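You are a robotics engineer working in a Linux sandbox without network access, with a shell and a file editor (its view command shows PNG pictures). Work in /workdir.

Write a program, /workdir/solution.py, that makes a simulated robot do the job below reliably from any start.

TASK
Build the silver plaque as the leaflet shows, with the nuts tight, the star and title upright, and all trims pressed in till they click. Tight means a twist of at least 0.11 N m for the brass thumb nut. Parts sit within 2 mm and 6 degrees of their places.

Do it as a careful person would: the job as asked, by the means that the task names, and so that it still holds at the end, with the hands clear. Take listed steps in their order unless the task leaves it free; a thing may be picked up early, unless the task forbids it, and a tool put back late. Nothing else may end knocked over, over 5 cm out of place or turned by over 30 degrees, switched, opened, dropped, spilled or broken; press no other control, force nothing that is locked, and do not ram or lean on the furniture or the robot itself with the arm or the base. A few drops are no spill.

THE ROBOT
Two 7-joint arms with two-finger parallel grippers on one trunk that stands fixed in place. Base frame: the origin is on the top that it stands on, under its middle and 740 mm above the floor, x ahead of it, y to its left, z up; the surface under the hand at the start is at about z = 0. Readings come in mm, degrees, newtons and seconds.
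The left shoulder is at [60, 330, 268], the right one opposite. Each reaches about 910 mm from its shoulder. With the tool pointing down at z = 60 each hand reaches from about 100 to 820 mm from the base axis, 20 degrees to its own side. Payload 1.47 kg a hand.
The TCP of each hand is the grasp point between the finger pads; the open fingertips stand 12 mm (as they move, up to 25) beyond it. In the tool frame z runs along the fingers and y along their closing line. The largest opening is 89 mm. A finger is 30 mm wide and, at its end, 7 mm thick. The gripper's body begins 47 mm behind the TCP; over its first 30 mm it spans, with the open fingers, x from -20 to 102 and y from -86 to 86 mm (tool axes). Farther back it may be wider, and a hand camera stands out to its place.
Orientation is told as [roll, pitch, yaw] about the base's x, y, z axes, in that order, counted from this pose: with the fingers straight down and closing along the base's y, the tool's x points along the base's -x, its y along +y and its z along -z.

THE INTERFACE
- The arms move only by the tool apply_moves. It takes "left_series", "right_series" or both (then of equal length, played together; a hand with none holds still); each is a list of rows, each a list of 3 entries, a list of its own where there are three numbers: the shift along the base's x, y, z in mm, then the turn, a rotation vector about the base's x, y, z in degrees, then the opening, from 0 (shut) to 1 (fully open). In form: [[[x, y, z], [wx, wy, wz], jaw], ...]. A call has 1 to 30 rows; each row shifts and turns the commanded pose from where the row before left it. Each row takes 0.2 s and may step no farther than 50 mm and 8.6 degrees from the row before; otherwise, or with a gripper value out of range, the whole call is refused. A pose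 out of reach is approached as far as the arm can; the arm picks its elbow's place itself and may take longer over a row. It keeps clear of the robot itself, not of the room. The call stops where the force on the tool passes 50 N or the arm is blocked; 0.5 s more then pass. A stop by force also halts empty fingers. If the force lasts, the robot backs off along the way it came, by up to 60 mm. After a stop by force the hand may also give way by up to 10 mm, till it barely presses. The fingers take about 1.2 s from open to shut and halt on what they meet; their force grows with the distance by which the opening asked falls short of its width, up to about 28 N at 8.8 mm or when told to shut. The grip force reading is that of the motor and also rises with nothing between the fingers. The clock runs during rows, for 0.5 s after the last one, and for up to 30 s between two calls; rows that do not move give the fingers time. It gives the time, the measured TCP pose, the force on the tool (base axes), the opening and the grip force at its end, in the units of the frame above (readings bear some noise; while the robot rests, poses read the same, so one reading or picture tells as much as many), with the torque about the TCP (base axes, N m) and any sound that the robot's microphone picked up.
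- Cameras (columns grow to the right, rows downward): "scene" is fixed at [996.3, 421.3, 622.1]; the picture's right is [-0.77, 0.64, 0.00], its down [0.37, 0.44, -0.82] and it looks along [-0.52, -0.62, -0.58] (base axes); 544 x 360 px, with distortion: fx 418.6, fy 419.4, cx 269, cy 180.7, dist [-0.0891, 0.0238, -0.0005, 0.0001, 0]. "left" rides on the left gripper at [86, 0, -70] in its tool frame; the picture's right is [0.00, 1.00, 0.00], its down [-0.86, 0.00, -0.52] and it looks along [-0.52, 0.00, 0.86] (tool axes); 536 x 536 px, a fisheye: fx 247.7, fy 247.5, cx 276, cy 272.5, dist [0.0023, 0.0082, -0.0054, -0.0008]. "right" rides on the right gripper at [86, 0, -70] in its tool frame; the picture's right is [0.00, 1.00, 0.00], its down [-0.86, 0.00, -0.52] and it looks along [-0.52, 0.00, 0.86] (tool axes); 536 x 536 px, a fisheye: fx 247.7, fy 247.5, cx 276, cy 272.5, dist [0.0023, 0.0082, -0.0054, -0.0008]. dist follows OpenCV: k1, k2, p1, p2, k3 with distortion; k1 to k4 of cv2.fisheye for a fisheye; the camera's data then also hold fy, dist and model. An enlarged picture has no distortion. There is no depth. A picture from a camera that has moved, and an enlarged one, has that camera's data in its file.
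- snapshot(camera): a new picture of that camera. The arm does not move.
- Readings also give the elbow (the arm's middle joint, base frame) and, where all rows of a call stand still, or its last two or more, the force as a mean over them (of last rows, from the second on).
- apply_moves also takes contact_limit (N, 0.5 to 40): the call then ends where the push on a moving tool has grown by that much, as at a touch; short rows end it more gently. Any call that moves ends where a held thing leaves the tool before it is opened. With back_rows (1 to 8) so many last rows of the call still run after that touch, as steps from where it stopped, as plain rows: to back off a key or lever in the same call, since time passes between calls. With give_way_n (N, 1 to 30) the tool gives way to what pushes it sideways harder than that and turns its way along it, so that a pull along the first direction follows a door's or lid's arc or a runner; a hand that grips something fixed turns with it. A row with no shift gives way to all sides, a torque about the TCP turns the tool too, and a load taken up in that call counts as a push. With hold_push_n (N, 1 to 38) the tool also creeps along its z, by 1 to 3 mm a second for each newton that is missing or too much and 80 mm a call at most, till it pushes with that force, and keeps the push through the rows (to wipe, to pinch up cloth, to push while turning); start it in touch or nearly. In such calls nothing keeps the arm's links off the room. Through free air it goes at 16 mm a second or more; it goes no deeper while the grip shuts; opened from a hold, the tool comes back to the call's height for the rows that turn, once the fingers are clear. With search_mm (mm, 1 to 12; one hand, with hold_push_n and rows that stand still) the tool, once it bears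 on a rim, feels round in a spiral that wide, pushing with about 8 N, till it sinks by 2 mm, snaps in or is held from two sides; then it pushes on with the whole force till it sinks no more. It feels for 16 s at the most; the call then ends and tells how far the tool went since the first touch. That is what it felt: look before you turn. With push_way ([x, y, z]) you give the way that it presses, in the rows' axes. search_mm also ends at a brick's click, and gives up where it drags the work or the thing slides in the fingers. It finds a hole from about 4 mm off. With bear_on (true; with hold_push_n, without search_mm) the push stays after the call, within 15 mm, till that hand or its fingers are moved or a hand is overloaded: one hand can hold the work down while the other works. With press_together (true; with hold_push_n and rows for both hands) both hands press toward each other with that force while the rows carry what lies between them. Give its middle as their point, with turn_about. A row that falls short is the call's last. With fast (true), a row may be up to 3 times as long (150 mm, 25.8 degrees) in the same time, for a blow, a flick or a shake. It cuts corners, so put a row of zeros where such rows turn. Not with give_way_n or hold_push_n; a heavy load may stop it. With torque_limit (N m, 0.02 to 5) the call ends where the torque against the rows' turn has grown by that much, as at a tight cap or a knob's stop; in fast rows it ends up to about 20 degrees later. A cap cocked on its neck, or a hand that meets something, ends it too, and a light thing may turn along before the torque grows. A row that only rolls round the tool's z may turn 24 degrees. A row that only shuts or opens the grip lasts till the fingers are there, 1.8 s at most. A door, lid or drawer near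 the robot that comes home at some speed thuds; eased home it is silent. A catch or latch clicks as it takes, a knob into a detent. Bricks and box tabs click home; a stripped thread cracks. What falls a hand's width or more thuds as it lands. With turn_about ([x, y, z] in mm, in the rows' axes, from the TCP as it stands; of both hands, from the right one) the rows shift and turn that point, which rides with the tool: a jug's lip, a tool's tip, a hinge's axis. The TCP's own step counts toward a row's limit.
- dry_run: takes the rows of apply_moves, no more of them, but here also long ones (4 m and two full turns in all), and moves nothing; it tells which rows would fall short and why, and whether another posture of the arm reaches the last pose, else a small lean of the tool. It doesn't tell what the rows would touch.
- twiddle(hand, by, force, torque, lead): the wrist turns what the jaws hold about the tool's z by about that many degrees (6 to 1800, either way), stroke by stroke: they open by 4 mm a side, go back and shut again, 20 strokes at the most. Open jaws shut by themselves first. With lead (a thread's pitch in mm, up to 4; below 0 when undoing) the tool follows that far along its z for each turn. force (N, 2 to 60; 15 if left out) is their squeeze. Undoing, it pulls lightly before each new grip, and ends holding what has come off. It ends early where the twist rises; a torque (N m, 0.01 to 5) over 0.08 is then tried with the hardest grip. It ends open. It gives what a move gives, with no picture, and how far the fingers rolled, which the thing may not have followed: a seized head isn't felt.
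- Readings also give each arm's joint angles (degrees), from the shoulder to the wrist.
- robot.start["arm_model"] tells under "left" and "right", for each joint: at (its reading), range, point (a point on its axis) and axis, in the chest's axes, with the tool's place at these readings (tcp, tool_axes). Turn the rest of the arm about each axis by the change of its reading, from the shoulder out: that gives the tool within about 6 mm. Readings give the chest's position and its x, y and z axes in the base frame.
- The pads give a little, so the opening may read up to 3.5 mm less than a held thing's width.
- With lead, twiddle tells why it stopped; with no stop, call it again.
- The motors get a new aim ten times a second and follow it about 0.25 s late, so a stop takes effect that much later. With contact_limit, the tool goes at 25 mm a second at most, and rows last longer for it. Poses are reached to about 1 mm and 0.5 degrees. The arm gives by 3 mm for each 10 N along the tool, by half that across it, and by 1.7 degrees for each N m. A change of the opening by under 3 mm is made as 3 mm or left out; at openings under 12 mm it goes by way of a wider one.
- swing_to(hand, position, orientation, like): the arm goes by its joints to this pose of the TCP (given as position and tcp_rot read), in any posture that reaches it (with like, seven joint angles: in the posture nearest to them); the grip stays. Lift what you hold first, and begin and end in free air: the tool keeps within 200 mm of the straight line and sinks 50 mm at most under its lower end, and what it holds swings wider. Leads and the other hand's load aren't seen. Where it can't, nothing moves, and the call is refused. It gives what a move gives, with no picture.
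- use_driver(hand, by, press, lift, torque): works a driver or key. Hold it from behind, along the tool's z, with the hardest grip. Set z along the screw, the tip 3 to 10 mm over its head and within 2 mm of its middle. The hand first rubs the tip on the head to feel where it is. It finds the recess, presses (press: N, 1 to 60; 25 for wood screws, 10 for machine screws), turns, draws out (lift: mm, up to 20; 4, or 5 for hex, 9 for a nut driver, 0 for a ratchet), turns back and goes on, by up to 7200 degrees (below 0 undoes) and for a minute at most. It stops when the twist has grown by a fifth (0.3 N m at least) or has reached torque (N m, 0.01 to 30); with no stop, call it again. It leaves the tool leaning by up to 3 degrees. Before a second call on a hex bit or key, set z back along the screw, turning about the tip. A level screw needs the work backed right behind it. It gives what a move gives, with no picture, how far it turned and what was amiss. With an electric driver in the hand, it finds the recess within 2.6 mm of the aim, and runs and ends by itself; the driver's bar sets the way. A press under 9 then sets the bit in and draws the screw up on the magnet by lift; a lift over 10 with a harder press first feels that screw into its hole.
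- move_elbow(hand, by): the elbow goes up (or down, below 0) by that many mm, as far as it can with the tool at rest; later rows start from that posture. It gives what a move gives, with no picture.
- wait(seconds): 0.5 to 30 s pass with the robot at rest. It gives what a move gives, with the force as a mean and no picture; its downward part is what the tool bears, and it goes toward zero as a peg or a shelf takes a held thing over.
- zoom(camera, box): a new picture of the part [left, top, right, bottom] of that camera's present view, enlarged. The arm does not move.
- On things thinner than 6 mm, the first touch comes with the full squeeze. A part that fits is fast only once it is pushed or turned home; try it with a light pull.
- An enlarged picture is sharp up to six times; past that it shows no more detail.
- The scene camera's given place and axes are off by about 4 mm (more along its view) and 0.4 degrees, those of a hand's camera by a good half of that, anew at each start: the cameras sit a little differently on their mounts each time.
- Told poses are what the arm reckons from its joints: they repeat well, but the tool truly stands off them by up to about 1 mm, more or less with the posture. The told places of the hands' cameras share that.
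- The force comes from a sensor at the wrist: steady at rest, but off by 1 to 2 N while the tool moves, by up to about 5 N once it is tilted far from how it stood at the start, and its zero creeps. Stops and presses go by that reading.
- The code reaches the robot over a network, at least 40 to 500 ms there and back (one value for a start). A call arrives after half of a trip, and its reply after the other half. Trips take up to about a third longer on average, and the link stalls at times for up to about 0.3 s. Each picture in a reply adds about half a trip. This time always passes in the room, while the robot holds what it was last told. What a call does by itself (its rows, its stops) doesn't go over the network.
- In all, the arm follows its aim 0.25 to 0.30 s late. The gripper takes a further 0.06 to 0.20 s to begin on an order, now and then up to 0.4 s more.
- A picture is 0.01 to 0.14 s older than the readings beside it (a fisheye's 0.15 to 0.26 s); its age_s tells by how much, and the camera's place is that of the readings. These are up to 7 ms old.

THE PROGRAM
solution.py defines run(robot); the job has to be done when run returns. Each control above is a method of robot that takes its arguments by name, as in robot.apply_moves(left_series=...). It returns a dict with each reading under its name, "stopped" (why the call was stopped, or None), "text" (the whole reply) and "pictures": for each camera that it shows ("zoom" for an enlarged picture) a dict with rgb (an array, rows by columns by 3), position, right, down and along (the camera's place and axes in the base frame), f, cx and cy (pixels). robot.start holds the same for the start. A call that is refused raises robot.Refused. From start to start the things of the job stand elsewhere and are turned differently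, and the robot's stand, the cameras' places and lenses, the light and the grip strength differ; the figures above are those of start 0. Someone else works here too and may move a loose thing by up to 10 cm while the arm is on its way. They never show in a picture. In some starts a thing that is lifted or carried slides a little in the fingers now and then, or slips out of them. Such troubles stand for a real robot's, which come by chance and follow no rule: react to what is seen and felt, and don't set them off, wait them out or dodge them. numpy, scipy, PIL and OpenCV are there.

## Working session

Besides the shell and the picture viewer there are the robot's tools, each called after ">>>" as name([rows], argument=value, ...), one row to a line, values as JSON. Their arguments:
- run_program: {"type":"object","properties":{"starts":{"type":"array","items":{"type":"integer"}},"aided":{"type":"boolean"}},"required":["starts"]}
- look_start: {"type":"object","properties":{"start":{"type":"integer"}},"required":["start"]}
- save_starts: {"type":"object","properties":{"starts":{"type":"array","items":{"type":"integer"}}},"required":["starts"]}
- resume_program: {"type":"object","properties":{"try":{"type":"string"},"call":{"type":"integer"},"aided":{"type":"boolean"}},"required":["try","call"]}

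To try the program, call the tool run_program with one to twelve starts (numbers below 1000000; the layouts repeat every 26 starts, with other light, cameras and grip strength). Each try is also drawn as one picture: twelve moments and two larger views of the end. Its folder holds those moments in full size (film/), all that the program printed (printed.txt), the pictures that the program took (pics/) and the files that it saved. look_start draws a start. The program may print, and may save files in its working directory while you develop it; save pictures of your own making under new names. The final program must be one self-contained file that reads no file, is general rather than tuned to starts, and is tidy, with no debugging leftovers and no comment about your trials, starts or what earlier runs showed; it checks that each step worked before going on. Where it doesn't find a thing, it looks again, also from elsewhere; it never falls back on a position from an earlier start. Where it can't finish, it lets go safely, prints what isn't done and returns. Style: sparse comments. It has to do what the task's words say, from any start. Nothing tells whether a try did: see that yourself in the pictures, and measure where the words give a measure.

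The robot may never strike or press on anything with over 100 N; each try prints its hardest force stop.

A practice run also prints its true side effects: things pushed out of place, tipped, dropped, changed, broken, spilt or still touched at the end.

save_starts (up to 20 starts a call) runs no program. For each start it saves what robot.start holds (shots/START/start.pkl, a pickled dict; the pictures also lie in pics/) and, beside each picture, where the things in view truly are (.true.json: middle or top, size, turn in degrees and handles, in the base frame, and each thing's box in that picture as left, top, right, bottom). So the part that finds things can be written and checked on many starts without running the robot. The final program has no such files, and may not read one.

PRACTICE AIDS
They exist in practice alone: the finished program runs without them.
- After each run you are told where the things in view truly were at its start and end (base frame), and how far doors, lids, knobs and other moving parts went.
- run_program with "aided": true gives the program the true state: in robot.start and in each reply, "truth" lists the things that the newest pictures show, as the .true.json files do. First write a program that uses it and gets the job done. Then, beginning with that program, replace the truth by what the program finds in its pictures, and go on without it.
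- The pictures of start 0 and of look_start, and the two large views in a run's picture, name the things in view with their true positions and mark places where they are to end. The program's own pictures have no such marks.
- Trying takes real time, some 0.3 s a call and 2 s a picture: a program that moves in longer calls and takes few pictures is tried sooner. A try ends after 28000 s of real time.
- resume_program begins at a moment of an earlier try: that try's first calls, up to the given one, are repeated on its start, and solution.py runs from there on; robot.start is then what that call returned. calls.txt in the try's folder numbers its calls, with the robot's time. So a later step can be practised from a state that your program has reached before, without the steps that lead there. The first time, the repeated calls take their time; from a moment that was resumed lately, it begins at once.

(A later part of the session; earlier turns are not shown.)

```bash
cd /workdir && for r in 0 1 3 7 11 17 19 22; do echo "== $r"; grep -E "fit sight|TROUBLE|DROP" runs/022_start$r/log.txt | sed -e 's/  */ /g' | cut -c1-170 | head -14; done
```

```text
== 0
 DROP brown card u 1.68 [ 464.4 -176.8 127.9]
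!!!! TROUBLE dropped on purpose ['lay', 'drop_in', 'bring', 'see2']
 DROP mirror tile u 1.82 [ 423.4 -162.4 127.8]
!!!! TROUBLE dropped on purpose ['lay', 'drop_in', 'bring', 'see2']
 fit sight<bring<drop_in [ 438.24 -149.1 0. ] tilt 0 yaw 178.2 d [-0.66 -0.12 0. 0. 0. -0.13] q 0.81
 fit sight<bring<drop_in [ 438.24 -149.1 0. ] tilt 0 yaw 178.2 d [-0.66 -0.12 0. 0. 0. -0.13] q 0.81
 DROP black card u 1.99 [ 473.5 -150.9 123.4]
!!!! TROUBLE dropped on purpose ['lay', 'drop_in', 'bring', 'see2']
 fit sight<bring<drop_in [ 438. -148.55 0. ] tilt 0 yaw 178.2 d [-0.42 -0.22 0. 0. 0. -0.13] q 0.86
 fit sight<bring<drop_in [ 438. -148.55 0. ] tilt 0 yaw 178.2 d [-0.42 -0.22 0. 0. 0. -0.13] q 0.86
 DROP blue card u 1.55 [ 457.3 -188.3 128.9]
!!!! TROUBLE dropped on purpose ['lay', 'drop_in', 'bring', 'see2']
 fit sight<bring<drop_in [ 438.1 -148.34 -0. ] tilt 0 yaw 178.3 d [-0.09 -0.31 -0. 0. 0. -0.14] q 0.84
 fit sight<bring<drop_in [ 438.1 -148.35 0. ] tilt 0 yaw 178.3 d [-0.09 -0.31 0. 0. 0. -0.14] q 0.84
== 1
 DROP brown card u 1.11 [ 533.9 -483.9 133.7]
!!!! TROUBLE dropped on purpose ['lay', 'drop_in', 'bring', 'see2']
 fit sight<bring<drop_in [ 538.16 -407.29 0. ] tilt 0 yaw 0.0 d [-0.05 -0.15 0. 0. 0. 0.17] q 0.16
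 fit sight<bring<drop_in [ 539. -406.78 0. ] tilt 0 yaw -0.1 d [ 0.78 0.36 0. 0. 0. -0.02] q 0.16
!!!! TROUBLE the plaque is not where it was ['lay', 'drop_in', 'bring', 'sight']
 fit sight<bring<drop_in [ 538.12 -407.23 0. ] tilt 0 yaw -0.4 d [-0.01 -0.21 0. 0. 0. -0.41] q 0.22
 fit sight<bring<drop_in [ 539.03 -406.53 0. ] tilt 0 yaw 0.0 d [0.9 0.49 0. 0. 0. 0.06] q 0.29
!!!! TROUBLE the plaque is not where it was ['lay', 'drop_in', 'bring', 'sight']
 fit sight<bring<drop_in [ 538.5 -406.93 0. ] tilt 0 yaw -0.0 d [0.12 0.02 0. 0. 0. 0.02] q 0.26
 fit sight<bring<drop_in [ 538.1 -407.49 -0. ] tilt 0 yaw -0.3 d [-0.29 -0.54 -0. 0. 0. -0.3 ] q 0.29
!!!! TROUBLE the plaque is not where it was ['lay', 'drop_in', 'bring', 'sight']
 fit sight<bring<drop_in [ 537.98 -407.06 0. ] tilt 0 yaw -0.2 d [-0. -0.09 0. 0. 0. -0.15] q 0.22
 fit sight<bring<drop_in [ 537.9 -407.61 0. ] tilt 0 yaw -0.1 d [-0.08 -0.64 0. 0. 0. 0.02] q 0.28
!!!! TROUBLE the plaque is not where it was ['lay', 'drop_in', 'bring', 'sight']
== 3
 DROP brown card u 0.52 [ 484.9 -403.1 124.7]
!!!! TROUBLE dropped on purpose ['lay', 'drop_in', 'bring', 'see2']
 fit sight<bring<drop_in [ 536.53 -408.69 0. ] tilt 0 yaw -0.4 d [-0.38 0.13 0. 0. 0. -0.29] q 0.13
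 fit sight<bring<drop_in [ 536.6 -408.57 0. ] tilt 0 yaw -0.2 d [-0.31 0.26 0. 0. 0. -0.16] q 0.14
!!!! TROUBLE the plaque is not where it was ['lay', 'drop_in', 'bring', 'sight']
 fit sight<bring<drop_in [ 535.87 -408.65 0. ] tilt 0 yaw -0.1 d [-0.59 -0.36 0. 0. 0. -0.06] q 0.12
 fit sight<bring<drop_in [ 535.94 -408.56 0. ] tilt 0 yaw -0.1 d [-0.52 -0.27 0. 0. 0. 0. ] q 0.11
!!!! TROUBLE the plaque is not where it was ['lay', 'drop_in', 'bring', 'sight']
 fit sight<bring<drop_in [ 536.3 -407.58 0. ] tilt 0 yaw -0.3 d [-0.14 0.54 0. 0. 0. -0.27] q 0.12
 fit sight<bring<drop_in [ 536.24 -407.54 -0. ] tilt 0 yaw -0.4 d [-0.19 0.58 -0. 0. 0. -0.3 ] q 0.12
!!!! TROUBLE the plaque is not where it was ['lay', 'drop_in', 'bring', 'sight']
 fit sight<bring<drop_in [ 536.87 -407.52 -0. ] tilt 0 yaw -0.2 d [ 0.08 0.52 -0. 0. 0. -0.23] q 0.14
 fit sight<bring<drop_in [ 536.68 -407.84 0. ] tilt 0 yaw -0.6 d [-0.11 0.2 0. 0. 0. -0.56] q 0.13
!!!! TROUBLE the plaque is not where it was ['lay', 'drop_in', 'bring', 'sight']
== 7
 DROP brown card u 0.94 [ 530.6 -483.1 133.2]
!!!! TROUBLE dropped on purpose ['lay', 'drop_in', 'bring', 'see2']
 fit sight<bring<drop_in [ 537.11 -408.09 0. ] tilt 0 yaw 0.2 d [0.01 0.1 0. 0. 0. 0.36] q 0.13
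 fit sight<bring<drop_in [ 537.44 -408.47 -0. ] tilt 0 yaw -0.1 d [ 0.34 -0.28 -0. 0. 0. 0.08] q 0.12
!!!! TROUBLE the plaque is not where it was ['lay', 'drop_in', 'bring', 'sight']
 fit sight<bring<drop_in [ 536.74 -408.13 0. ] tilt 0 yaw -0.4 d [-0.23 0.17 0. 0. 0. -0.3 ] q 0.13
 fit sight<bring<drop_in [ 536.92 -408.1 -0. ] tilt 0 yaw -0.5 d [-0.06 0.2 -0. 0. 0. -0.41] q 0.12
!!!! TROUBLE the plaque is not where it was ['lay', 'drop_in', 'bring', 'sight']
 fit sight<bring<drop_in [ 537.45 -407.81 0. ] tilt 0 yaw -0.2 d [ 0.04 0.43 0. 0. 0. -0.04] q 0.14
 fit sight<bring<drop_in [ 537.29 -408.11 0. ] tilt 0 yaw -0.5 d [-0.11 0.12 0. 0. 0. -0.36] q 0.13
!!!! TROUBLE the plaque is not where it was ['lay', 'drop_in', 'bring', 'sight']
!!!! TROUBLE the fingers missed the brown card ['lay', 'drop_in', '_take2', 'take']
!!!! TROUBLE the fingers missed the brown card ['lay', 'drop_in', '_take2', 'take']
!!!! TROUBLE the brown card lies where it cannot be gripped ['lay', 'drop_in']
== 11
 DROP brown card u 1.31 [ 525.6 -365.4 131.8]
!!!! TROUBLE dropped on purpose ['lay', 'drop_in', 'bring', 'see2']
 fit sight<bring<drop_in [ 538.37 -306.64 0. ] tilt 0 yaw -0.8 d [0.53 0.1 0. 0. 0. 0.13] q 0.13
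 fit sight<bring<drop_in [ 538.31 -306.6 0. ] tilt 0 yaw -0.6 d [0.47 0.13 0. 0. 0. 0.3 ] q 0.12
!!!! TROUBLE the plaque is not where it was ['lay', 'drop_in', 'bring', 'sight']
 fit sight<bring<drop_in [ 538.52 -306.95 0. ] tilt 0 yaw -0.5 d [0.58 0.04 0. 0. 0. 0.44] q 0.14
 fit sight<bring<drop_in [ 539.03 -306.35 0. ] tilt 0 yaw -1.0 d [ 1.08 0.64 0. 0. 0. -0.04] q 0.16
!!!! TROUBLE the plaque is not where it was ['lay', 'drop_in', 'bring', 'sight']
 fit sight<bring<drop_in [ 537.84 -306.42 0. ] tilt 0 yaw -1.0 d [-0. 0.64 0. 0. 0. -0.1 ] q 0.11
 fit sight<bring<drop_in [ 537.79 -306.44 0. ] tilt 0 yaw -0.8 d [-0.05 0.62 0. 0. 0. 0.09] q 0.13
!!!! TROUBLE the plaque is not where it was ['lay', 'drop_in', 'bring', 'sight']
 fit sight<bring<drop_in [ 537.69 -306.52 0. ] tilt 0 yaw -1.1 d [ 0.01 0.46 0. 0. 0. -0.2 ] q 0.12
 fit sight<bring<drop_in [ 537.87 -306.98 0. ] tilt 0 yaw -0.5 d [0.18 0. 0. 0. 0. 0.39] q 0.12
!!!! TROUBLE the plaque is not where it was ['lay', 'drop_in', 'bring', 'sight']
== 17
 DROP brown card u 1.00 [ 473.8 -118.5 134.6]
!!!! TROUBLE dropped on purpose ['lay', 'drop_in', 'bring', 'see2']
 fit sight<bring<drop_in [475.3 -32.95 0. ] tilt 0 yaw 4.3 d [ 0.65 -0.17 0. 0. 0. 0.01] q 0.85
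 fit sight<bring<drop_in [475.3 -32.95 0. ] tilt 0 yaw 4.3 d [ 0.65 -0.17 0. 0. 0. 0.01] q 0.85
 DROP mirror tile u 1.07 [ 477.8 -112.6 134. ]
!!!! TROUBLE dropped on purpose ['lay', 'drop_in', 'bring', 'see2']
 fit sight<bring<drop_in [474.98 -33.49 0. ] tilt 0 yaw 4.4 d [0.3 0.16 0. 0. 0. 0.04] q 0.86
 fit sight<bring<drop_in [474.98 -33.49 0. ] tilt 0 yaw 4.4 d [0.3 0.16 0. 0. 0. 0.04] q 0.86
 DROP black card u 1.69 [450.8 -61. 128. ]
!!!! TROUBLE dropped on purpose ['lay', 'drop_in', 'bring', 'see2']
 fit sight<bring<drop_in [475.15 -33.07 0. ] tilt 0 yaw 4.3 d [0.37 0.11 0. 0. 0. 0.02] q 0.81
 fit sight<bring<drop_in [475.15 -33.07 0. ] tilt 0 yaw 4.3 d [0.37 0.11 0. 0. 0. 0.02] q 0.81
 DROP blue card u 0.48 [ 450.6 -157.4 123.2]
!!!! TROUBLE dropped on purpose ['lay', 'drop_in', 'bring', 'see2']
== 19
 DROP brown card u 1.41 [ 521.3 -359.5 131.1]
!!!! TROUBLE dropped on purpose ['lay', 'drop_in', 'bring', 'see2']
 fit sight<bring<drop_in [ 536.21 -308.62 0. ] tilt 0 yaw 0.1 d [-0.38 0.21 0. 0. 0. 0.1 ] q 0.12
 fit sight<bring<drop_in [ 536.22 -308.65 0. ] tilt 0 yaw 0.0 d [-0.36 0.17 0. 0. 0. 0.06] q 0.12
!!!! TROUBLE the plaque is not where it was ['lay', 'drop_in', 'bring', 'sight']
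 fit sight<bring<drop_in [ 536.44 -308.18 0. ] tilt 0 yaw -0.3 d [-0.06 0.4 0. 0. 0. -0.21] q 0.12
 fit sight<bring<drop_in [ 536.45 -308.38 0. ] tilt 0 yaw -0.3 d [-0.05 0.21 0. 0. 0. -0.28] q 0.11
!!!! TROUBLE the plaque is not where it was ['lay', 'drop_in', 'bring', 'sight']
 fit sight<bring<drop_in [ 537.28 -308.4 0. ] tilt 0 yaw 0.5 d [0.53 0.15 0. 0. 0. 0.54] q 0.12
 fit sight<bring<drop_in [ 537.2 -308.58 0. ] tilt 0 yaw 0.5 d [ 0.46 -0.04 0. 0. 0. 0.54] q 0.11
!!!! TROUBLE the plaque is not where it was ['lay', 'drop_in', 'bring', 'sight']
 fit sight<bring<drop_in [ 537.04 -308.36 0. ] tilt 0 yaw -0.3 d [ 0.16 0.39 0. 0. 0. -0.2 ] q 0.13
 fit sight<bring<drop_in [ 537.14 -308.28 0. ] tilt 0 yaw -0.2 d [ 0.26 0.47 0. 0. 0. -0.12] q 0.12
!!!! TROUBLE the plaque is not where it was ['lay', 'drop_in', 'bring', 'sight']
== 22
 DROP brown card u 1.45 [ 521.4 -455.5 130.4]
!!!! TROUBLE dropped on purpose ['lay', 'drop_in', 'bring', 'see2']
 fit sight<bring<drop_in [ 537.11 -408.22 0. ] tilt 0 yaw -0.2 d [-0.28 -0.26 0. 0. 0. 0.1 ] q 0.11
 fit sight<bring<drop_in [ 537.22 -408.33 0. ] tilt 0 yaw -0.1 d [-0.17 -0.37 0. 0. 0. 0.19] q 0.11
!!!! TROUBLE the plaque is not where it was ['lay', 'drop_in', 'bring', 'sight']
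 fit sight<bring<drop_in [ 537.47 -407.95 0. ] tilt 0 yaw -0.6 d [-0.25 0.38 0. 0. 0. -0.43] q 0.13
 fit sight<bring<drop_in [ 538.62 -408.65 0. ] tilt 0 yaw -0.9 d [ 0.89 -0.32 0. 0. 0. -0.75] q 0.16
!!!! TROUBLE the plaque is not where it was ['lay', 'drop_in', 'bring', 'sight']
 fit sight<bring<drop_in [ 537.53 -408.36 0. ] tilt 0 yaw -0.6 d [-0.42 0.01 0. 0. 0. -0.43] q 0.13
 fit sight<bring<drop_in [ 538.45 -408.82 0. ] tilt 0 yaw -0.8 d [ 0.51 -0.44 0. 0. 0. -0.59] q 0.15
!!!! TROUBLE the plaque is not where it was ['lay', 'drop_in', 'bring', 'sight']
 fit sight<bring<drop_in [ 537.87 -407.75 0. ] tilt 0 yaw -0.5 d [ 0.07 0.21 0. 0. 0. -0.26] q 0.13
 fit sight<bring<drop_in [ 537.63 -407.87 0. ] tilt 0 yaw -0.6 d [-0.17 0.09 0. 0. 0. -0.37] q 0.14
!!!! TROUBLE the plaque is not where it was ['lay', 'drop_in', 'bring', 'sight']
```

```bash
cd /workdir && grep -nE "fit_plaque|see_plaque|pic" runs/022_start1/log.txt | sed -e 's/  */ /g' | cut -c1-170 | sed -n 8,40p; cat src/b_vision.py
```

```text
20: pic 008_look_from
22: pic 009_overviews
24: pic 010_look_from
25: fit fit_plaque<see_plaque<ready [416.18 -79.53 0.03] tilt 0 yaw 4.1 d [-1.82 0.07 0.03 0. 0. 1.06] q 0.39
26: fit fit_plaque<see_plaque<ready [415.86 -74.99 0.04] tilt 0 yaw 4.1 d [-2.14 4.61 0.04 0. 0. 1.06] q 0.39
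28: pic 011_look_from
30: pic 012_look_from
31: fit fit_plaque<see_plaque<ready [ 538.32 -406.9 0.33] tilt 0 yaw -0.1 d [-3.68 -0.38 0.33 0. 0. -0.06] q 0.84
32: fit fit_plaque<see_plaque<ready [ 538.31 -406.89 0.35] tilt 0 yaw -0.1 d [-3.69 -0.37 0.35 0. 0. -0.06] q 0.84
33: fit fit_plaque<see_plaque<ready [ 538.32 -406.9 0.33] tilt 0 yaw -0.1 d [0. 0. 0. 0. 0. 0.] q 0.00
34: fit fit_plaque<see_plaque<ready [ 538.32 -406.9 0.33] tilt 0 yaw 179.9 d [0. 0. 0. 0. 0. 0.] q 0.00
37: pic 013_look_from
52: pic 014_overviews
54: pic 015_look_from
58: pic 016_look_from
60: pic 017_look_from
64: pic 018_look_from
65: fit fit_plaque<see_plaque<see2 [ 538.3 -407.11 0. ] tilt 0 yaw -0.1 d [-0.02 -0.21 0. 0. 0. -0.05] q 0.74
66: fit fit_plaque<see_plaque<see2 [ 538.3 -407.11 0. ] tilt 0 yaw -0.1 d [-0.02 -0.21 0. 0. 0. -0.05] q 0.74
67: fit fit_plaque<see_plaque<see2 [ 538.3 -407.11 0. ] tilt 0 yaw -0.1 d [0. 0. 0. 0. 0. 0.] q 0.00
68: fit fit_plaque<see_plaque<see2 [ 538.3 -407.11 0. ] tilt 0 yaw 179.9 d [0. 0. 0. 0. 0. 0.] q 0.00
77: pic 019_look_from
78: fit fit_plaque<see_plaque<see2 [ 538.21 -407.14 0.04] tilt 0 yaw -0.1 d [-0.09 -0.03 0.04 0. 0. -0.02] q 0.79
79: fit fit_plaque<see_plaque<see2 [ 538.22 -407.14 0.04] tilt 0 yaw -0.1 d [-0.09 -0.03 0.04 0. 0. -0.02] q 0.79
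80: fit fit_plaque<see_plaque<see2 [ 538.22 -407.14 0.04] tilt 0 yaw -0.1 d [0. 0. 0. 0. 0. 0.] q 0.00
81: fit fit_plaque<see_plaque<see2 [ 538.22 -407.14 0.04] tilt 0 yaw 179.9 d [0. 0. 0. 0. 0. 0.] q 0.00
83: pic 020_check_held
86: pic 021_sight
95: pic 022_overviews
97: pic 023_look_from
101: pic 024_look_from
103: pic 025_look_from
107: pic 026_look_from


class Mount:
    """How far a camera sits off its told place, in the camera's own frame."""

    def __init__(self):
        self.fix = np.eye(4)
        self.white = np.ones(3, np.float32)
        self.known = False


class View:
    def __init__(self, picture, mount):
        self.rgb = np.asarray(picture["rgb"], np.float32)
        self.lens = {key: picture.get(key) for key in ("f", "fy", "cx", "cy", "dist", "model")}
        axes = np.column_stack([picture[key] for key in ("right", "down", "along")])
        self.told = pose(picture["position"], Rotation.from_matrix(axes).as_matrix())
        self.mount = mount
        self.hidden = self.tool = None
        self.blurs = {}

    @property
    def pose(self):
        return self.told @ self.mount.fix

    @property
    def place(self):
        return self.pose[:3, 3]

    def riding(self):
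        """The same view, with the tool's frame in place of the base's."""
        out = copy.copy(self)
        out.told = CAMERA
        return out

    def project(self, points, camera=None):
        return through_lens(self.lens, carry(inverse(self.pose if camera is None else camera), points))

    def scale(self, points):
        """Pixels per mm at these points."""
        seen = carry(inverse(self.pose), points)
        depth = norm(seen) if self.lens["model"] == "fisheye" else seen[..., 2]
        return self.lens["f"] / np.maximum(depth, 1.0)

    def sample(self, pixels, image=None):
        grid = pixels.astype(np.float32).reshape(len(pixels), -1, 2)
        image = self.rgb if image is None else image
        out = cv2.remap(image, grid[..., 0], grid[..., 1], cv2.INTER_LINEAR, borderMode=cv2.BORDER_REPLICATE)
        return out.reshape(pixels.shape[:-1] + image.shape[2:])

    def blurred(self, radius):
        radius = max(0.7, round(2 * radius) / 2)
        if radius not in self.blurs:
            self.blurs[radius] = cv2.GaussianBlur(self.rgb, (0, 0), radius)
        return self.blurs[radius]

    def hide(self, boxes):
        """Marks what lies behind these convex bodies as not seen."""
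        if self.hidden is None:
            self.hidden = np.zeros(self.rgb.shape[:2], np.uint8)
        for corners in boxes:
            points = np.concatenate([(corners + k * (corners[:, None] - corners)).reshape(-1, 3) for k in (0.25, 0.5)])
            ahead = carry(inverse(self.pose), points)[:, 2] > 8
            if ahead.any():
                rim = cv2.convexHull(self.project(points[ahead]).clip(-1e4, 1e4).round().astype(np.int32))
                cv2.fillConvexPoly(self.hidden, rim, 255)

    def shows(self, pixels, margin=2):
        rows, columns = self.rgb.shape[:2]
        inside = (pixels >= margin).all(-1) & (pixels <= (columns - 1 - margin, rows - 1 - margin)).all(-1)
        if self.hidden is not None:
            inside &= self.sample(pixels, self.hidden) == 0
        return inside


def through_lens(lens, seen):
    f, k = np.array([lens["f"], lens["fy"] or lens["f"]]), lens["dist"]
    centre = np.array([lens["cx"], lens["cy"]])
    if lens["model"] == "fisheye":
        radius = np.maximum(norm(seen[..., :2]), 1e-9)
        angle = np.arctan2(radius, seen[..., 2])
        bent = angle * np.polyval([k[3], k[2], k[1], k[0], 1], angle ** 2)
        return centre + f * seen[..., :2] * (bent / radius)[..., None]
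    plane = seen[..., :2] / np.maximum(seen[..., 2:], 1e-3)
    if k is not None:
        plane = plane * np.polyval([k[4], k[1], k[0], 1], np.minimum((plane ** 2).sum(-1), 1.5))[..., None]
    return centre + f * plane


def zoom_box(lens, seen):
    """The box of a fisheye's picture whose undistorted enlargement takes in these points."""
    plane = np.clip(seen[:, :2] / np.maximum(seen[:, 2:], 1), (-1.0, -1.75), (1.0, 0.25))
    half = max(np.ptp(plane, axis=0).max() / 2, 0.19)
    centre = np.clip((plane.min(0) + plane.max(0)) / 2, (half - 1, half - 1.75), 1 - half)
    corners = through_lens(lens, box(*(centre[:, None] + (-half, half)), [1])).reshape(2, 2, 2)
    sides = corners[0, :, 0].max(), corners[:, 0, 1].max(), corners[1, :, 0].min(), corners[:, 1, 1].min()
    return [int(np.clip(round(side), 0, 535)) for side in sides]


def along_loop(corners, spacing, margin=0.0):
    """Points and unit tangents spread evenly round a closed polygon."""
    sides = np.roll(corners, -1, 0) - corners
    lengths = norm(sides)
    ends = np.cumsum(lengths)
    count = max(8, int(ends[-1] / spacing))
    run = (np.arange(count) + 0.5) * ends[-1] / count
    side = np.searchsorted(ends, run)
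    left = ends[side] - run
    tangents = sides[side] / lengths[side, None]
    points = corners[side] + tangents * (lengths[side] - left)[:, None]
    keep = np.minimum(left, lengths[side] - left) >= np.minimum(margin, 0.3 * lengths[side])
    return points[keep], tangents[keep]


class Face:
    """A flat top face, given by loops that have the face on their left."""

    def __init__(self, loops, spacing=2.0):
        found = [along_loop(np.asarray(loop, float), spacing, 1.0) for loop in loops]
        self.points, self.tangents = (np.concatenate(part) for part in zip(*found))

    def contour(self, eye):
        return self.points, self.tangents


class Solid:
    """A union of convex pieces, each given by points, with level loops that show from above or from below."""

    def __init__(self, pieces, above=(), below=(), spacing=0.8):
        self.pieces, self.spacing = [np.asarray(piece, float) for piece in pieces], spacing
        self.points = np.concatenate(self.pieces)
        self.rims = [(side, along_loop(loop[::side], spacing)) for side, loops in ((1, above), (-1, below))
                     for loop in loops]

    def contour(self, eye):
        sight = self.points.mean(0) - eye
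        sight /= norm(sight)
        right = np.cross(sight, np.eye(3)[np.argmin(abs(sight))])
        right /= norm(right)
        axes = np.column_stack([right, np.cross(right, sight), sight])

        def plane(points):
            seen = (points - eye) @ axes
            return (100 * seen[:, :2] / seen[:, 2:]).astype(np.float32)

        loops = [piece[cv2.convexHull(plane(piece), returnPoints=False)[:, 0]] for piece in self.pieces]
        hulls = [plane(loop) for loop in loops]
        found = [rim for side, rim in self.rims if side * (eye[2] - rim[0][0, 2]) > 0.25 * norm(eye)]
        for loop in loops:
            points, tangents = along_loop(loop, self.spacing)
            keep, seen = np.ones(len(points), bool), plane(points)
            for other, hull in zip(loops, hulls):
                if other is not loop:
                    side, to = np.roll(hull, -1, 0) - hull, seen[:, None] - hull
                    keep &= (side[:, 0] * to[..., 1] - side[:, 1] * to[..., 0] < -0.05 * norm(side)).any(1)
            found.append((points[keep], tangents[keep]))
        return tuple(np.concatenate(part) for part in zip(*found))


def first_edge(profile, steps):
    """Favours the first change of colour on the way out of a matt face."""
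    change = norm(np.gradient(profile, axis=1))
    strayed = np.maximum.accumulate(norm(profile - profile[:, :2].mean(1, keepdims=True)), 1)
    before = np.pad(strayed, ((0, 0), (5, 0)))[:, :-5]
    return change, change * np.exp(-(before / 45) ** 2)


def any_edge(profile, steps):
    """Favours the nearest clear edge, however strong the others are."""
    change = norm(np.gradient(profile, axis=1)) * 150 / (profile.mean(-1) + 40)
    return change, np.minimum(change, 6 + change / 8)


class Edges:
    """The edges that one view shows near a shape's contour."""

    def __init__(self, view, shape, at, reach, judge):
        self.view = view
        points, tangents = shape.contour(carry(inverse(at), view.place))
        pixels = view.project(carry(at, points))
        along = view.project(carry(at, points + 0.1 * tangents)) - pixels
        along /= np.maximum(norm(along), 1e-9)[:, None]
        outward = along[:, ::-1] * (-1, 1)
        scale = view.scale(carry(at, points))
        span = max(reach * np.median(scale), 4.0)
        steps = np.linspace(-span, span, 2 * min(int(span / 0.7), 20) + 1)
        lines = pixels[:, None] + steps[:, None] * outward[:, None]
        width = min(0.25 * shape_spacing(points) * np.median(scale), 3.0)
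        blurred = view.blurred(0.6 * (steps[1] - steps[0]))
        profile = sum(view.sample(lines + k * width * along[:, None], blurred) for k in (-1, 0, 1)) / 3
        change, liking = judge(profile, steps)
        peak = (change[:, 1:-1] >= change[:, :-2]) & (change[:, 1:-1] >= change[:, 2:])
        liking = liking[:, 1:-1] * peak * np.exp(-0.7 * (steps[1:-1] / span) ** 2)
        best, rows = liking.argmax(1) + 1, np.arange(len(points))
        low, top, high = (change[rows, best + k] for k in (-1, 0, 1))
        offset = steps[best] + (steps[1] - steps[0]) * 0.5 * (high - low) / np.maximum(2 * top - low - high, 1e-6)
        offset = np.clip(offset, -span, span)
        keep = view.shows(lines[:, [0, -1]]).all(1)
        self.share_shown = keep.mean()
        self.points, self.outward, self.scale = points[keep], outward[keep], scale[keep]
        self.found = (pixels + offset[:, None] * outward)[keep]
        self.weight = np.clip(liking.max(1) / 6, 0, 1)[keep]

    def miss(self, at, fix=None):
        camera = None if fix is None else self.view.told @ fix
        return ((self.view.project(carry(at, self.points), camera) - self.found) * self.outward).sum(1) / self.scale


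def shape_spacing(points):
    return np.median(norm(np.diff(points, axis=0)))


def nudged(a, step, middle=np.zeros(3)):
    axes = turn(step[3:]) @ a[:3, :3]
    return pose(carry(a, middle) + step[:3] - axes @ middle, axes)


def descend(misses, weight, step, loose, width):
    """Robust least squares on a step that is held near zero by the spreads in loose."""
    loose, step = np.asarray(loose, float), step.copy()
    free = np.flatnonzero(loose)
    for _ in range(4):
        miss = misses(step)
        slope = np.column_stack([(misses(step + 0.01 * np.eye(len(step))[k]) - miss) / 0.01 for k in free])
        trust = weight / (1 + (miss / width) ** 2) ** 2 / 0.5 ** 2
        system = slope.T @ (slope * trust[:, None]) + np.diag(loose[free] ** -2)
        step[free] -= np.linalg.solve(system, slope.T @ (trust * miss) + step[free] / loose[free] ** 2)
    return step


def fit(views, shape, guess, loose, reaches, judge=first_edge):
    """The pose near guess that lays the shape on the views' edges, and the share of it that agrees."""
    step, middle = np.zeros(6), UP * shape.points[:, 2].mean()
    for reach in reaches:
        edges = [Edges(view, shape, nudged(guess, step, middle), reach, judge) for view in views]
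        weight = np.concatenate([e.weight for e in edges])

        def misses(trial):
            at = nudged(guess, trial, middle)
            return np.concatenate([e.miss(at) for e in edges])

        if len(weight) < 12:
            return guess, 0.0
        step = descend(misses, weight, step, loose, 0.5 * reach)
    return nudged(guess, step, middle), float(np.mean(weight * np.exp(-(misses(step) / 0.5) ** 2)))


def calibrate(views, shape, guess, loose, reaches, judge=first_edge):
    """Fits the shape and the camera's mount together; the views must differ by rolls of the wrist."""
    mount = views[0].mount
    step, first = np.zeros(12), mount.fix
    for reach in reaches:
        edges = [Edges(view, shape, nudged(guess, step[:6]), reach, judge) for view in views]
        weight = np.concatenate([e.weight for e in edges])

        def misses(trial):
            at, fix = nudged(guess, trial[:6]), nudged(first, trial[6:])
            return np.concatenate([e.miss(at, fix) for e in edges])

        step = descend(misses, weight, step, (*loose, 2, 2, 2, 0.3, 0.3, 0.3), 0.5 * reach)
        mount.fix = nudged(first, step[6:])
    return nudged(guess, step[:6]), float(np.mean(weight * np.exp(-(misses(step) / 0.5) ** 2)))
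```

```bash
cd /workdir && cat src/c_parts.py src/d_finding.py
```

```text
# Each part has its origin in the middle of the face that it sits on, and x toward the plaque's top end.
BOARD, SHEET, LAYER, LEDGE, POST_TOP, PIN_TOP, SHOULDER = 20.0, 5.0, 5.2, 50.5, 62.5, 51.0, 45.0
TRAY, STRIP, CARD_REST = 6.0, 11.0, 14.0
CORNERS = [(57, 35), (57, -35), (-57, -35), (-57, 35)]
WINDOW_X, GEM_X, TITLE_X = 19.0, -24.0, -45.0


def oblong(length, width, z, bevel=0.0, x=0.0):
    a, b = length / 2, width / 2
    corners = [(a, b - bevel), (a - bevel, b), (bevel - a, b), (-a, b - bevel)] if bevel else [(a, b), (-a, b)]
    corners += [(-p, -q) for p, q in corners]
    return np.array([(x + p, q, z) for p, q in corners], float)


def ring(radius, z, sides=24, x=0.0, y=0.0):
    return np.array([radius * heading((k + 0.5) * 360 / sides) + (x, y, z) for k in range(sides)])


def rings(*sizes):
    return [ring(radius, z) for radius, z in sizes]


def star_outline(z):
    return np.array([(21.8, 10.6)[k % 2] * heading(36 * k) + UP * z for k in range(10)])


def star_solid(thickness):
    corners = star_outline(0)
    points = [np.vstack([corners[[k - 1, k, k + 1]], -0.3 * corners[k]]) for k in range(0, 10, 2)]
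    return Solid([np.vstack([point, point + UP * thickness]) for point in points],
                 [corners + UP * thickness], [corners, ring(2.7, 0)[::-1]])


class Sheet:
    """A flat part; ways lists the bearing, width, middle and merit of each grip."""

    def __init__(self, name, colour, loops, period, ways, seat):
        self.name, self.colour, self.loops, self.period, self.ways, self.seat = name, colour, loops, period, ways, seat
        self.face = Face(loops, 2.0 if period == 360 else 1.0)
        self.height = loops[0][0, 2]
        self.points = np.vstack([loops[0], loops[0] * (1, 1, 0)])


def card(colour, window, level):
    hole, half = oblong(window, window, SHEET, 0.0 if colour == "brown" else window / 10, WINDOW_X), window / 2
    low, high = WINDOW_X - half, WINDOW_X + half
    ways = [(0, low + 67, ((low - 67) / 2, 0), 3.0), (0, 67 - high, ((67 + high) / 2, 0), 0.0)]
    ways += [(90, 45 - half, (WINDOW_X, side * (45 + half) / 2), 0.0) for side in (-1, 1)]
    return Sheet(f"{colour} card", colour, [oblong(134, 90, SHEET, 2.0), hole[::-1]], 360, ways,
                 flat(0, 0, BOARD + LAYER * level))


def post(x, y, radius, low, top, rim):
    bevel = radius - rim
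    return np.vstack([ring(r, z, 24, x, y) for r, z in ((radius, low), (radius, top - 1.3 * bevel),
                                                        (rim + 0.65 * bevel, top - 0.5 * bevel), (rim, top))])


def posts(*sizes):
    return Solid([post(*size) for size in sizes], [post(*size)[-24:] for size in sizes], spacing=0.5)


def corner_posts(corners, low):
    return posts(*[(x, y, 3.0, low, POST_TOP, 1.95) for x, y in corners])


MIRROR = Sheet("mirror tile", "grey", [oblong(51.7, 51.7, 4.0, 1.5), ring(6.8, 4.0, 8)[::-1]], 90,
               [(angle, 51.7, offset * heading(angle + 90)[:2], 3 - abs(offset) / 6)
                for angle in (0, 90) for offset in (0, -10, 10, -20, 20)], flat(WINDOW_X, 0, BOARD))
BROWN, BLACK, BLUE, RED, SILVER = (card(*sizes, level) for level, sizes in enumerate(
    (("brown", 54.5), ("black", 44.0), ("blue", 50.0), ("red", 56.0), ("silver", 63.0))))
SHEETS = [BROWN, MIRROR, BLACK, BLUE, RED, SILVER]
FRONT = SILVER.seat[2, 3] + SHEET

BOARD_SOLID = Solid([np.concatenate([oblong(170 - inset, 126 - inset, z, 1.0) for inset, z in
                                     ((4, 0), (0, 2), (0, 17), (1.6, 19), (6, 20))])], spacing=2.5)
TRAY_LOOPS = [oblong(250, 220, TRAY, x=30), oblong(26, 210, STRIP)]
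TRAY_FACE = Face(TRAY_LOOPS, 3.0)
POST_FACE = Face([ring(4.9, SHOULDER, x=WINDOW_X), ring(2.0, PIN_TOP, x=WINDOW_X)], 0.6)
MIDDLE_POST = posts((WINDOW_X, 0, 2.4, SHOULDER, PIN_TOP, 1.6), (WINDOW_X, 0, 4.9, 30.0, SHOULDER, 4.3))
FRONT_FACE = Face([carry(SILVER.seat, loop) for loop in SILVER.loops] + [oblong(8, 32, FRONT, x=TITLE_X)[::-1]]
                  + [ring(3.6, FRONT, 8, GEM_X, y)[::-1] for y in (-22, 0, 22)], 0.8)
BOARD_LOOPS = [oblong(170, 126, BOARD - 4)]
TITLE_BORDER = Face([oblong(14.5, 45.6, 8)], 1.0)


class Kind:
    """A kind of small part.

    period is the turn after which it looks the same, 0 if it is round; hold is the height at which it is gripped;
    ways lists the bearing, width and middle of each grip; foot is the pin or tab under it.
    """

    def __init__(self, name, colour, count, solid, outline, period, hold, ways, foot=None):
        self.name, self.colour, self.count, self.solid, self.outline = name, colour, count, solid, outline
        self.period, self.hold, self.ways, self.foot = period, hold, ways, foot
        self.points = solid.points if foot is None else np.vstack([solid.points, foot])
        self.height, self.depth = self.points[:, 2].max(), -self.points[:, 2].min()
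        self.middle = UP * self.height / 2

    def covers(self, at, point):
        outline = carry(at, self.outline)[:, :2].astype(np.float32)
        return cv2.pointPolygonTest(outline, (float(point[0]), float(point[1])), True) > -3.5


def round_ways(width):
    return [(angle, width, 0.0) for angle in range(0, 360, 15)]


COLLAR_SOLID = Solid([np.vstack(rings((7.9, 0), (7.9, 8)))], [ring(7.9, 8), ring(3.4, 8)[::-1]],
                     [ring(7.9, 0), ring(3.4, 0)[::-1]])
NUT_SOLID = Solid([np.vstack(rings((8.9, 0), (8.9, 11.8), (7, 14.1), (3.5, 15.6), (0.5, 16)))], [ring(8.8, 11.9)],
                  [ring(8.9, 0), ring(3.1, 0)[::-1]])
GEM_SOLID = Solid([np.vstack(rings((6.9, 0), (6.9, 8.2), (4.1, 11)))], rings((6.9, 8.2), (4.1, 11)), [ring(6.9, 0)])
TITLE_SOLID = Solid([np.vstack([oblong(17 - inset, 47.6 - inset, z, 0.5) for inset, z in
                                ((1, 0), (0, 0.5), (0, 7.5), (1, 8))])])
COLLAR = Kind("collar", "black", 4, COLLAR_SOLID, ring(7.5, 0), 0, 5.8, round_ways(15.6))
NUT = Kind("nut", "gold", 4, NUT_SOLID, ring(9, 0), 0, 7.0, round_ways(17.8))
RED_GEM, BLUE_GEM = (Kind(f"{colour} gem", colour, count, GEM_SOLID, ring(7, 0), 0, 5.6, round_ways(13.6),
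                          np.vstack(rings((2.6, 0), (2.6, -4.5)))) for colour, count in (("red", 1), ("blue", 2)))
TITLE = Kind("title", "gold", 1, TITLE_SOLID, oblong(18, 47, 0), 180, 5.6,
             [(angle, 47.6 if angle % 180 else 17.0, 0.0) for angle in range(0, 360, 90)],
             np.vstack([oblong(6.5, 30, z) for z in (0, -4.8)]))
STAR = Kind("star", "gold", 1, star_solid(10.7), star_outline(0), 72, 7.0,
            [(angle, 39.4, -2.1 if angle % 72 else 2.1) for angle in range(0, 360, 36)])
KINDS = [TITLE, STAR, NUT, RED_GEM, BLUE_GEM, COLLAR]
GEMS = (RED_GEM, BLUE_GEM)

NUT_LEAD, NUT_BASE = POST_TOP - 2.3, FRONT + COLLAR.height
TRIMS = [(TITLE, flat(TITLE_X, 0, FRONT)), (RED_GEM, flat(GEM_X, 0, FRONT)), (BLUE_GEM, flat(GEM_X, 22, FRONT)),
         (BLUE_GEM, flat(GEM_X, -22, FRONT)), (STAR, flat(WINDOW_X, 0, SHOULDER))]


def ramp(value, low, high):
    return np.clip((value - low) / (high - low), 0, 1)


def disc(radius):
    return cv2.getStructuringElement(cv2.MORPH_ELLIPSE, (2 * int(radius) + 1,) * 2)


def correlate(image, kernel):
    return cv2.filter2D(image.astype(np.float32), -1, kernel.astype(np.float32))


def white_of(rgb):
    """The camera's colour cast, from the brightest of the nearly grey pixels."""
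    pixels = cv2.blur(rgb, (5, 5)).reshape(-1, 3)
    top = pixels.max(1)
    pixels = pixels[(top - pixels.min(1) < 0.22 * top) & (top < 245) & (top > 90)]
    if len(pixels) < 500:
        return np.ones(3, np.float32)
    white = np.median(pixels[pixels[:, 1] >= np.median(pixels[:, 1])], 0)
    return white / white.mean()


def evidence(rgb, colour, scale):
    """How much each pixel, at scale pixels per mm, looks like a part of that colour."""
    r, g, b = cv2.split(cv2.GaussianBlur(rgb, (0, 0), 0.8))
    top = np.maximum(np.maximum(r, g), b) + 15
    if colour == "gold":
        return ramp((np.minimum(1.15 * r, g) - b) / top, 0.17, 0.29)
    if colour == "red":
        return ramp((r - 1.3 * g + 0.3 * np.minimum(b, g + 20)) / top, 0.18, 0.32)
    if colour == "blue":
        return ramp((b - np.maximum(r, g)) / top, 0.10, 0.22)
    not_mat = ramp((g - r) / top, 0.17, 0.09)
    grey = not_mat * ramp((r - b) / top, 0.14, 0.07) * ramp((b - g) / top, 0.22, 0.14)
    around = spread(g, cv2.MORPH_CLOSE, 13 * scale)
    darker = ramp(1 - g / (around + 1), 0.12, 0.28)
    alone = 1 - spread(not_mat * ramp(g / (around + 1), 0.7, 0.85), cv2.MORPH_OPEN, 11 * scale)
    return grey * np.maximum(darker, alone * ramp(g / np.percentile(g, 98), 0.95, 0.75))


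def shade(rgb, colour):
    """How much each pixel looks like a wide face of that colour."""
    if colour in ("red", "blue"):
        return evidence(rgb, colour, 1.0)
    r, g, b = cv2.split(rgb)
    top = rgb.max(-1) + 15
    light = top / np.percentile(top, 97)
    if colour == "brown":
        return ramp((g - b) / top, 0.08, 0.16) * ramp((r - g) / top, 0.04, 0.1)
    if colour == "board":
        return ramp((r - g) / top, -0.06, 0.03) * ramp(light, 0.85, 0.6) * ramp((r - b) / top, 0.55, 0.4)
    grey = ramp(np.ptp(rgb, axis=-1) / top, 0.26, 0.16)
    return grey * {"black": ramp(light, 0.62, 0.42), "silver": ramp(light, 0.42, 0.62), "grey": 1.0}[colour]


def spread(image, operation, radius):
    """A morphological operation with a wide disc, worked out on a smaller picture."""
    shrink = max(1.0, radius / 16)
    small = cv2.resize(image, None, fx=1 / shrink, fy=1 / shrink, interpolation=cv2.INTER_AREA)
    return cv2.resize(cv2.morphologyEx(small, operation, disc(radius / shrink)), image.shape[::-1])


class TopView:
    """A view laid out on the level z, with rows along x and columns along y."""

    def __init__(self, view, low, high, z, cell=0.6):
        self.low, self.z, self.cell = np.array(low[:2], float), z, cell
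        x, y = np.meshgrid(*(np.arange(a, b, cell) for a, b in zip(low[:2], high[:2])), indexing="ij")
        self.points = np.dstack([x, y, np.full_like(x, z)])
        pixels = view.project(self.points)
        self.rgb = view.sample(pixels, view.blurred(0.4 * cell * view.scale(self.points.mean((0, 1)))) if cell > 1 else None)
        self.rgb[..., :3] /= view.mount.white
        self.shown = view.shows(pixels, 0)

    def stamp(self, outline, size):
        mask = np.zeros((2 * size + 1,) * 2, np.uint8)
        corners = ((outline[:, 1::-1] / self.cell + size) * 16).round().astype(np.int32)
        return cv2.fillPoly(mask, [corners], 1, shift=4).astype(np.float32)

    def matches(self, seen, outline, yaws, least):
        """Poses at which the outline is filled, and its surroundings are not, best first."""
        size, scores = int((norm(outline[:, :2]).max() + 7) / self.cell), []
        for yaw in yaws:
            inside = self.stamp(carry(flat(0, 0, 0, yaw), outline), size)
            around = cv2.dilate(inside, disc(6 / self.cell)) - cv2.dilate(inside, disc(2.5 / self.cell))
            scores.append(correlate(seen * self.shown, inside / inside.sum() - 1.2 * around / around.sum()))
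        return self.peaks(np.array(scores), yaws, least, 10)

    def outlines(self, loops, colour, period=360):
        """Poses at which edges run along the loops and the face between them has the colour, best first."""
        light = cv2.GaussianBlur(np.log(self.rgb + 20), (0, 0), 0.8)
        down, right = np.gradient(light, axis=(0, 1))
        slant = ((down + 1j * right) ** 2).sum(-1)
        slant = slant / (abs(slant) + 0.03 ** 2) * cv2.erode(self.shown.astype(np.uint8), disc(2))
        tint = shade(self.rgb, colour) * self.shown
        edge, size = Face(loops, self.cell), int(norm(loops[0][:, :2]).max() / self.cell) + 4
        yaws, scores = np.arange(0, period, 3 if size * self.cell > 100 else 5), []
        for yaw in yaws:
            at = flat(0, 0, 0, yaw)
            along = carry(at, edge.tangents)
            lines = np.zeros((2 * size + 1,) * 2, complex)
            cells = (carry(at, edge.points)[:, :2] / self.cell + size).round().astype(int)
            np.add.at(lines, tuple(cells.T), -(along[:, 0] + 1j * along[:, 1]) ** 2 / len(cells))
            sharp = sum(correlate(part(slant), part(lines)) for part in (np.real, np.imag))
            face = abs(sum(self.stamp(carry(at, loop), size) * (-1) ** k for k, loop in enumerate(loops)))
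            scores.append(sharp * (0.25 + correlate(tint, face / face.sum())))
        return self.peaks(np.array(scores), yaws, 0.3, 25)

    def peaks(self, scores, yaws, least, spacing):
        best, found = scores.max(0) * self.shown, []
        while len(found) < 12:
            at = np.unravel_index(best.argmax(), best.shape)
            if best[at] < least:
                break
            found.append((float(best[at]), flat(*self.points[at], yaws[scores[:, at[0], at[1]].argmax()])))
            best[norm(self.points - self.points[at]) < spacing] = 0
        return found

    def rim(self, at):
        """The share of the way round a small thing on which it has a sharp edge."""
        rays = np.array([heading(angle) for angle in range(0, 360, 15)])
        cells = ((at[:2, 3] + rays[:, None, :2] * np.arange(3.5, 12, self.cell)[:, None] - self.low) / self.cell)
        cells = cells.astype(np.float32)
        profile = cv2.remap(cv2.GaussianBlur(self.rgb, (0, 0), 0.8), cells[..., 1], cells[..., 0], cv2.INTER_LINEAR)
        change = norm(profile[:, 3:] - profile[:, :-3]) / ((profile[:, 3:] + profile[:, :-3]).mean(-1) + 40)
        return float(np.mean(ramp(change.max(1), 0.08, 0.2)))

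    def small_parts(self):
        """(kind, score, pose) of all that looks like a small part."""
        seen = {colour: evidence(self.rgb, colour, 1 / self.cell) for colour in ("gold", "red", "blue", "black")}
        found = []
        for kind in KINDS:
            yaws = np.arange(0, kind.period or 1, 9)
            for score, at in self.matches(seen[kind.colour], kind.outline, yaws, 0.66 if kind.period else 0.45):
                score *= self.rim(at) if kind is COLLAR else 1
                if score > 0.42:
                    found.append((kind, score, at))
                    corners = (carry(at, kind.outline)[:, 1::-1] - self.low[::-1]) / self.cell
                    for image in seen.values():
                        cv2.fillPoly(image, [corners.round().astype(np.int32)], 0)
        return found


def beside(layer, steps, pixels):
    """The layer's values so many pixels inward and outward."""
    stride = max(1, int(round(pixels / (steps[1] - steps[0]))))
    padded = np.pad(layer, ((0, 0), (stride, stride)), "edge")
    return padded[:, :-2 * stride], padded[:, 2 * stride:]


def board_edge(profile, steps):
    """Favours the change from brown to green on the way out."""
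    greenness = 200 * (profile[..., 1] - profile[..., 0]) / (profile.mean(-1) + 20)
    change = np.maximum(np.gradient(greenness, axis=1), 0)
    return change, change * ramp(beside(greenness, steps, 4)[1], 0, 25)


def dark_line(profile, steps):
    """Favours a thin line that is darker than both its sides."""
    light = np.log(profile[..., :2].mean(-1) + 20)
    return -light, 40 * np.maximum(np.minimum(*beside(light, steps, 5)) - light, 0)


def tinted(view, colour, place):
    """The view with a fourth layer that tells where the colour is."""
    out = copy.copy(view)
    out.rgb = np.dstack([view.rgb, evidence(view.rgb / view.mount.white, colour, float(view.scale(place)))])
    out.blurs = {}
    return out


def tinted_edge(profile, steps):
    """Favours edges with the part's colour inside and without it outside."""
    change = norm(np.gradient(profile[..., :3], axis=1)) * 150 / (profile[..., :3].mean(-1) + 40)
    inside, outside = beside(profile[..., 3], steps, 3)
    return change, np.minimum(change, 8 + change / 4) * (0.1 + inside * (1.25 - outside))


def crossing(eyes, points):
    """The point nearest to the lines of sight."""
    rays = (points - eyes) / norm(points - eyes)[:, None]
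    across = np.eye(3) - rays[:, :, None] * rays[:, None]
    return np.linalg.solve(across.sum(0) + 1e-4 * np.eye(3), np.einsum("nij,nj->i", across, eyes) + 1e-4 * points[0])


def coverage(views, kind, at):
    """How well the part's colour fills its figure in the tinted views, and ends there; a gem's pin is white."""
    scores = []
    for view in views:
        def figure(pieces):
            mask = np.zeros(view.rgb.shape[:2], np.uint8)
            for piece in pieces:
                cv2.fillConvexPoly(mask, cv2.convexHull(view.project(carry(at, piece)).round().astype(np.int32)), 1)
            return mask

        body, tint = figure(kind.solid.pieces), view.rgb[..., 3]
        near = cv2.distanceTransform(1 - body, cv2.DIST_L2, 3) < 2 * view.scale(at[:3, 3])
        if kind in GEMS and carry(inverse(at), view.place)[2] < 0:
            body[figure([kind.foot]) > 0] = 0
        near &= view.hidden == 0
        scores.append((tint * body)[near].sum() / (np.maximum(tint, body)[near].sum() + 1))
    return float(np.mean(scores))


def read_title(views, at):
    """The title's pose by its border line, turned so that its x is the lettering's up, and how clearly it reads."""
    at, quality = fit(views, TITLE_BORDER, at, (2, 2, 2, 8, 5, 4), (2, 1.3, 0.8, 0.8), dark_line)
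    up, along = np.meshgrid(np.arange(-0.7, 2.2, 0.15), np.arange(0.0, 8.0, 0.15))
    bare = np.dstack([up, along, np.full_like(up, 8)])
    # The upper half of the two Ls holds far less ink than the place opposite to it.
    ink = np.zeros(2)
    for view in views:
        for k, side in enumerate((1, -1)):
            light = view.sample(view.project(carry(at, bare * (side, side, 1))))[..., :2].mean(-1)
            ink[k] += np.mean(1 - light / cv2.dilate(light, disc(9)).clip(1))
    sureness = (ink[1] - ink[0]) / (ink.sum() + 0.05 * len(views))
    return at @ flat(0, 0, 0, 180 * (sureness < 0)), quality * ramp(abs(sureness), 0.03, 0.12)


def locate(views, kind, rough):
    """The pose of the small part near rough, however it lies, and how well it fits."""
    views = [tinted(view, kind.colour, rough) for view in views]
    sights = []
    for view in views:
        top = TopView(view, rough - 45, rough + 45, rough[2])
        found = top.matches(top.rgb[..., 3], kind.outline, np.arange(0, kind.period or 1, 6), 0.25)
        if found:
            sights.append((view.place, max(found, key=lambda f: f[0] - norm(f[1][:3, 3] - rough) / 50)[1]))
    if len(sights) < 2:
        return None, 0.0
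    middle = crossing(np.array([eye for eye, _ in sights]), np.array([at[:3, 3] for _, at in sights]))
    level, loose = sights[1][1][:3, :3], (4, 4, 4, 15, 15, 8)

    def tried(axes, spreads, reaches):
        return fit(views, kind.solid, pose(middle - axes @ kind.middle, axes), spreads, reaches, tinted_edge)

    def judged(at, quality):
        return at, (quality + coverage(views, kind, at)) / 2

    flips = [level, turn((180, 0, 0))] if kind in GEMS else [level]
    best = max((judged(*tried(axes, (4, 4, 4, 0, 0, 8 * bool(kind.period)), (4, 2, 1, 1))) for axes in flips),
               key=lambda t: t[1])
    tilts = {STAR: (15,), TITLE: (30,), COLLAR: (30, 60, 90)}.get(kind, (35, 90, 135))
    tries = [tried(turn(tilt * heading(way)) @ level, loose, (3, 2)) for tilt in tilts for way in range(0, 360, 45)]
    tries = [judged(*fit(views, kind.solid, at, loose, (2, 1, 1), tinted_edge))
             for at, _ in sorted(tries, key=lambda t: -t[1])[:5] + [best]]
    free = max(tries, key=lambda t: t[1])
    if free[1] > best[1] + 0.025 and 5 < tilt_of(free[0]) < 165:
        best = free
    if kind is TITLE:
        return read_title(views, best[0])
    at = best[0] @ pose(UP * 8, turn((180, 0, 0))) if kind is COLLAR and tilt_of(best[0]) > 90 else best[0]
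    if not kind.period:
        at = pose(at[:3, 3], turn(UP * bearing(at[:3, 2])) @ turn((0, tilt_of(at), 0)))
    return at, best[1]


def locate_sheet(views, sheet, rough):
    """The pose of a sheet near rough that may lie at a slant, and how well it fits."""
    loose = (15, 15, 15, 15, 15, 8)
    slants = [np.zeros(3)] + [tilt * heading(way) for tilt in (15, 32) for way in range(0, 360, 45)]
    tries = [fit(views, sheet.face, nudged(rough, np.r_[0, 0, rise, slant]), loose, (12, 8, 5))
             for slant in slants for rise in (-8, 12)]
    tries = [fit(views, sheet.face, at, loose, (5, 3, 2, 1, 1)) for at, _ in sorted(tries, key=lambda t: -t[1])[:6]]
    return max(tries, key=lambda t: t[1])


def is_sheet(view, sheet, at):
    """Whether what lies there has this sheet's colour and window."""
    inside = sheet.face.points + 3 * np.cross(UP, sheet.face.tangents)
    colour = sheet.colour if sheet.colour in ("brown", "blue", "red") else "grey"
    tint = view.sample(view.project(carry(at, inside)), shade(view.rgb / view.mount.white, colour)).mean()
    window = fit([view], Face(sheet.loops[1:], 1.0), at, (0.2, 0.2, 0, 0, 0, 0), (1.5,))[1]
    return window > 0.4 and (tint > 0.4 or sheet is MIRROR)
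```

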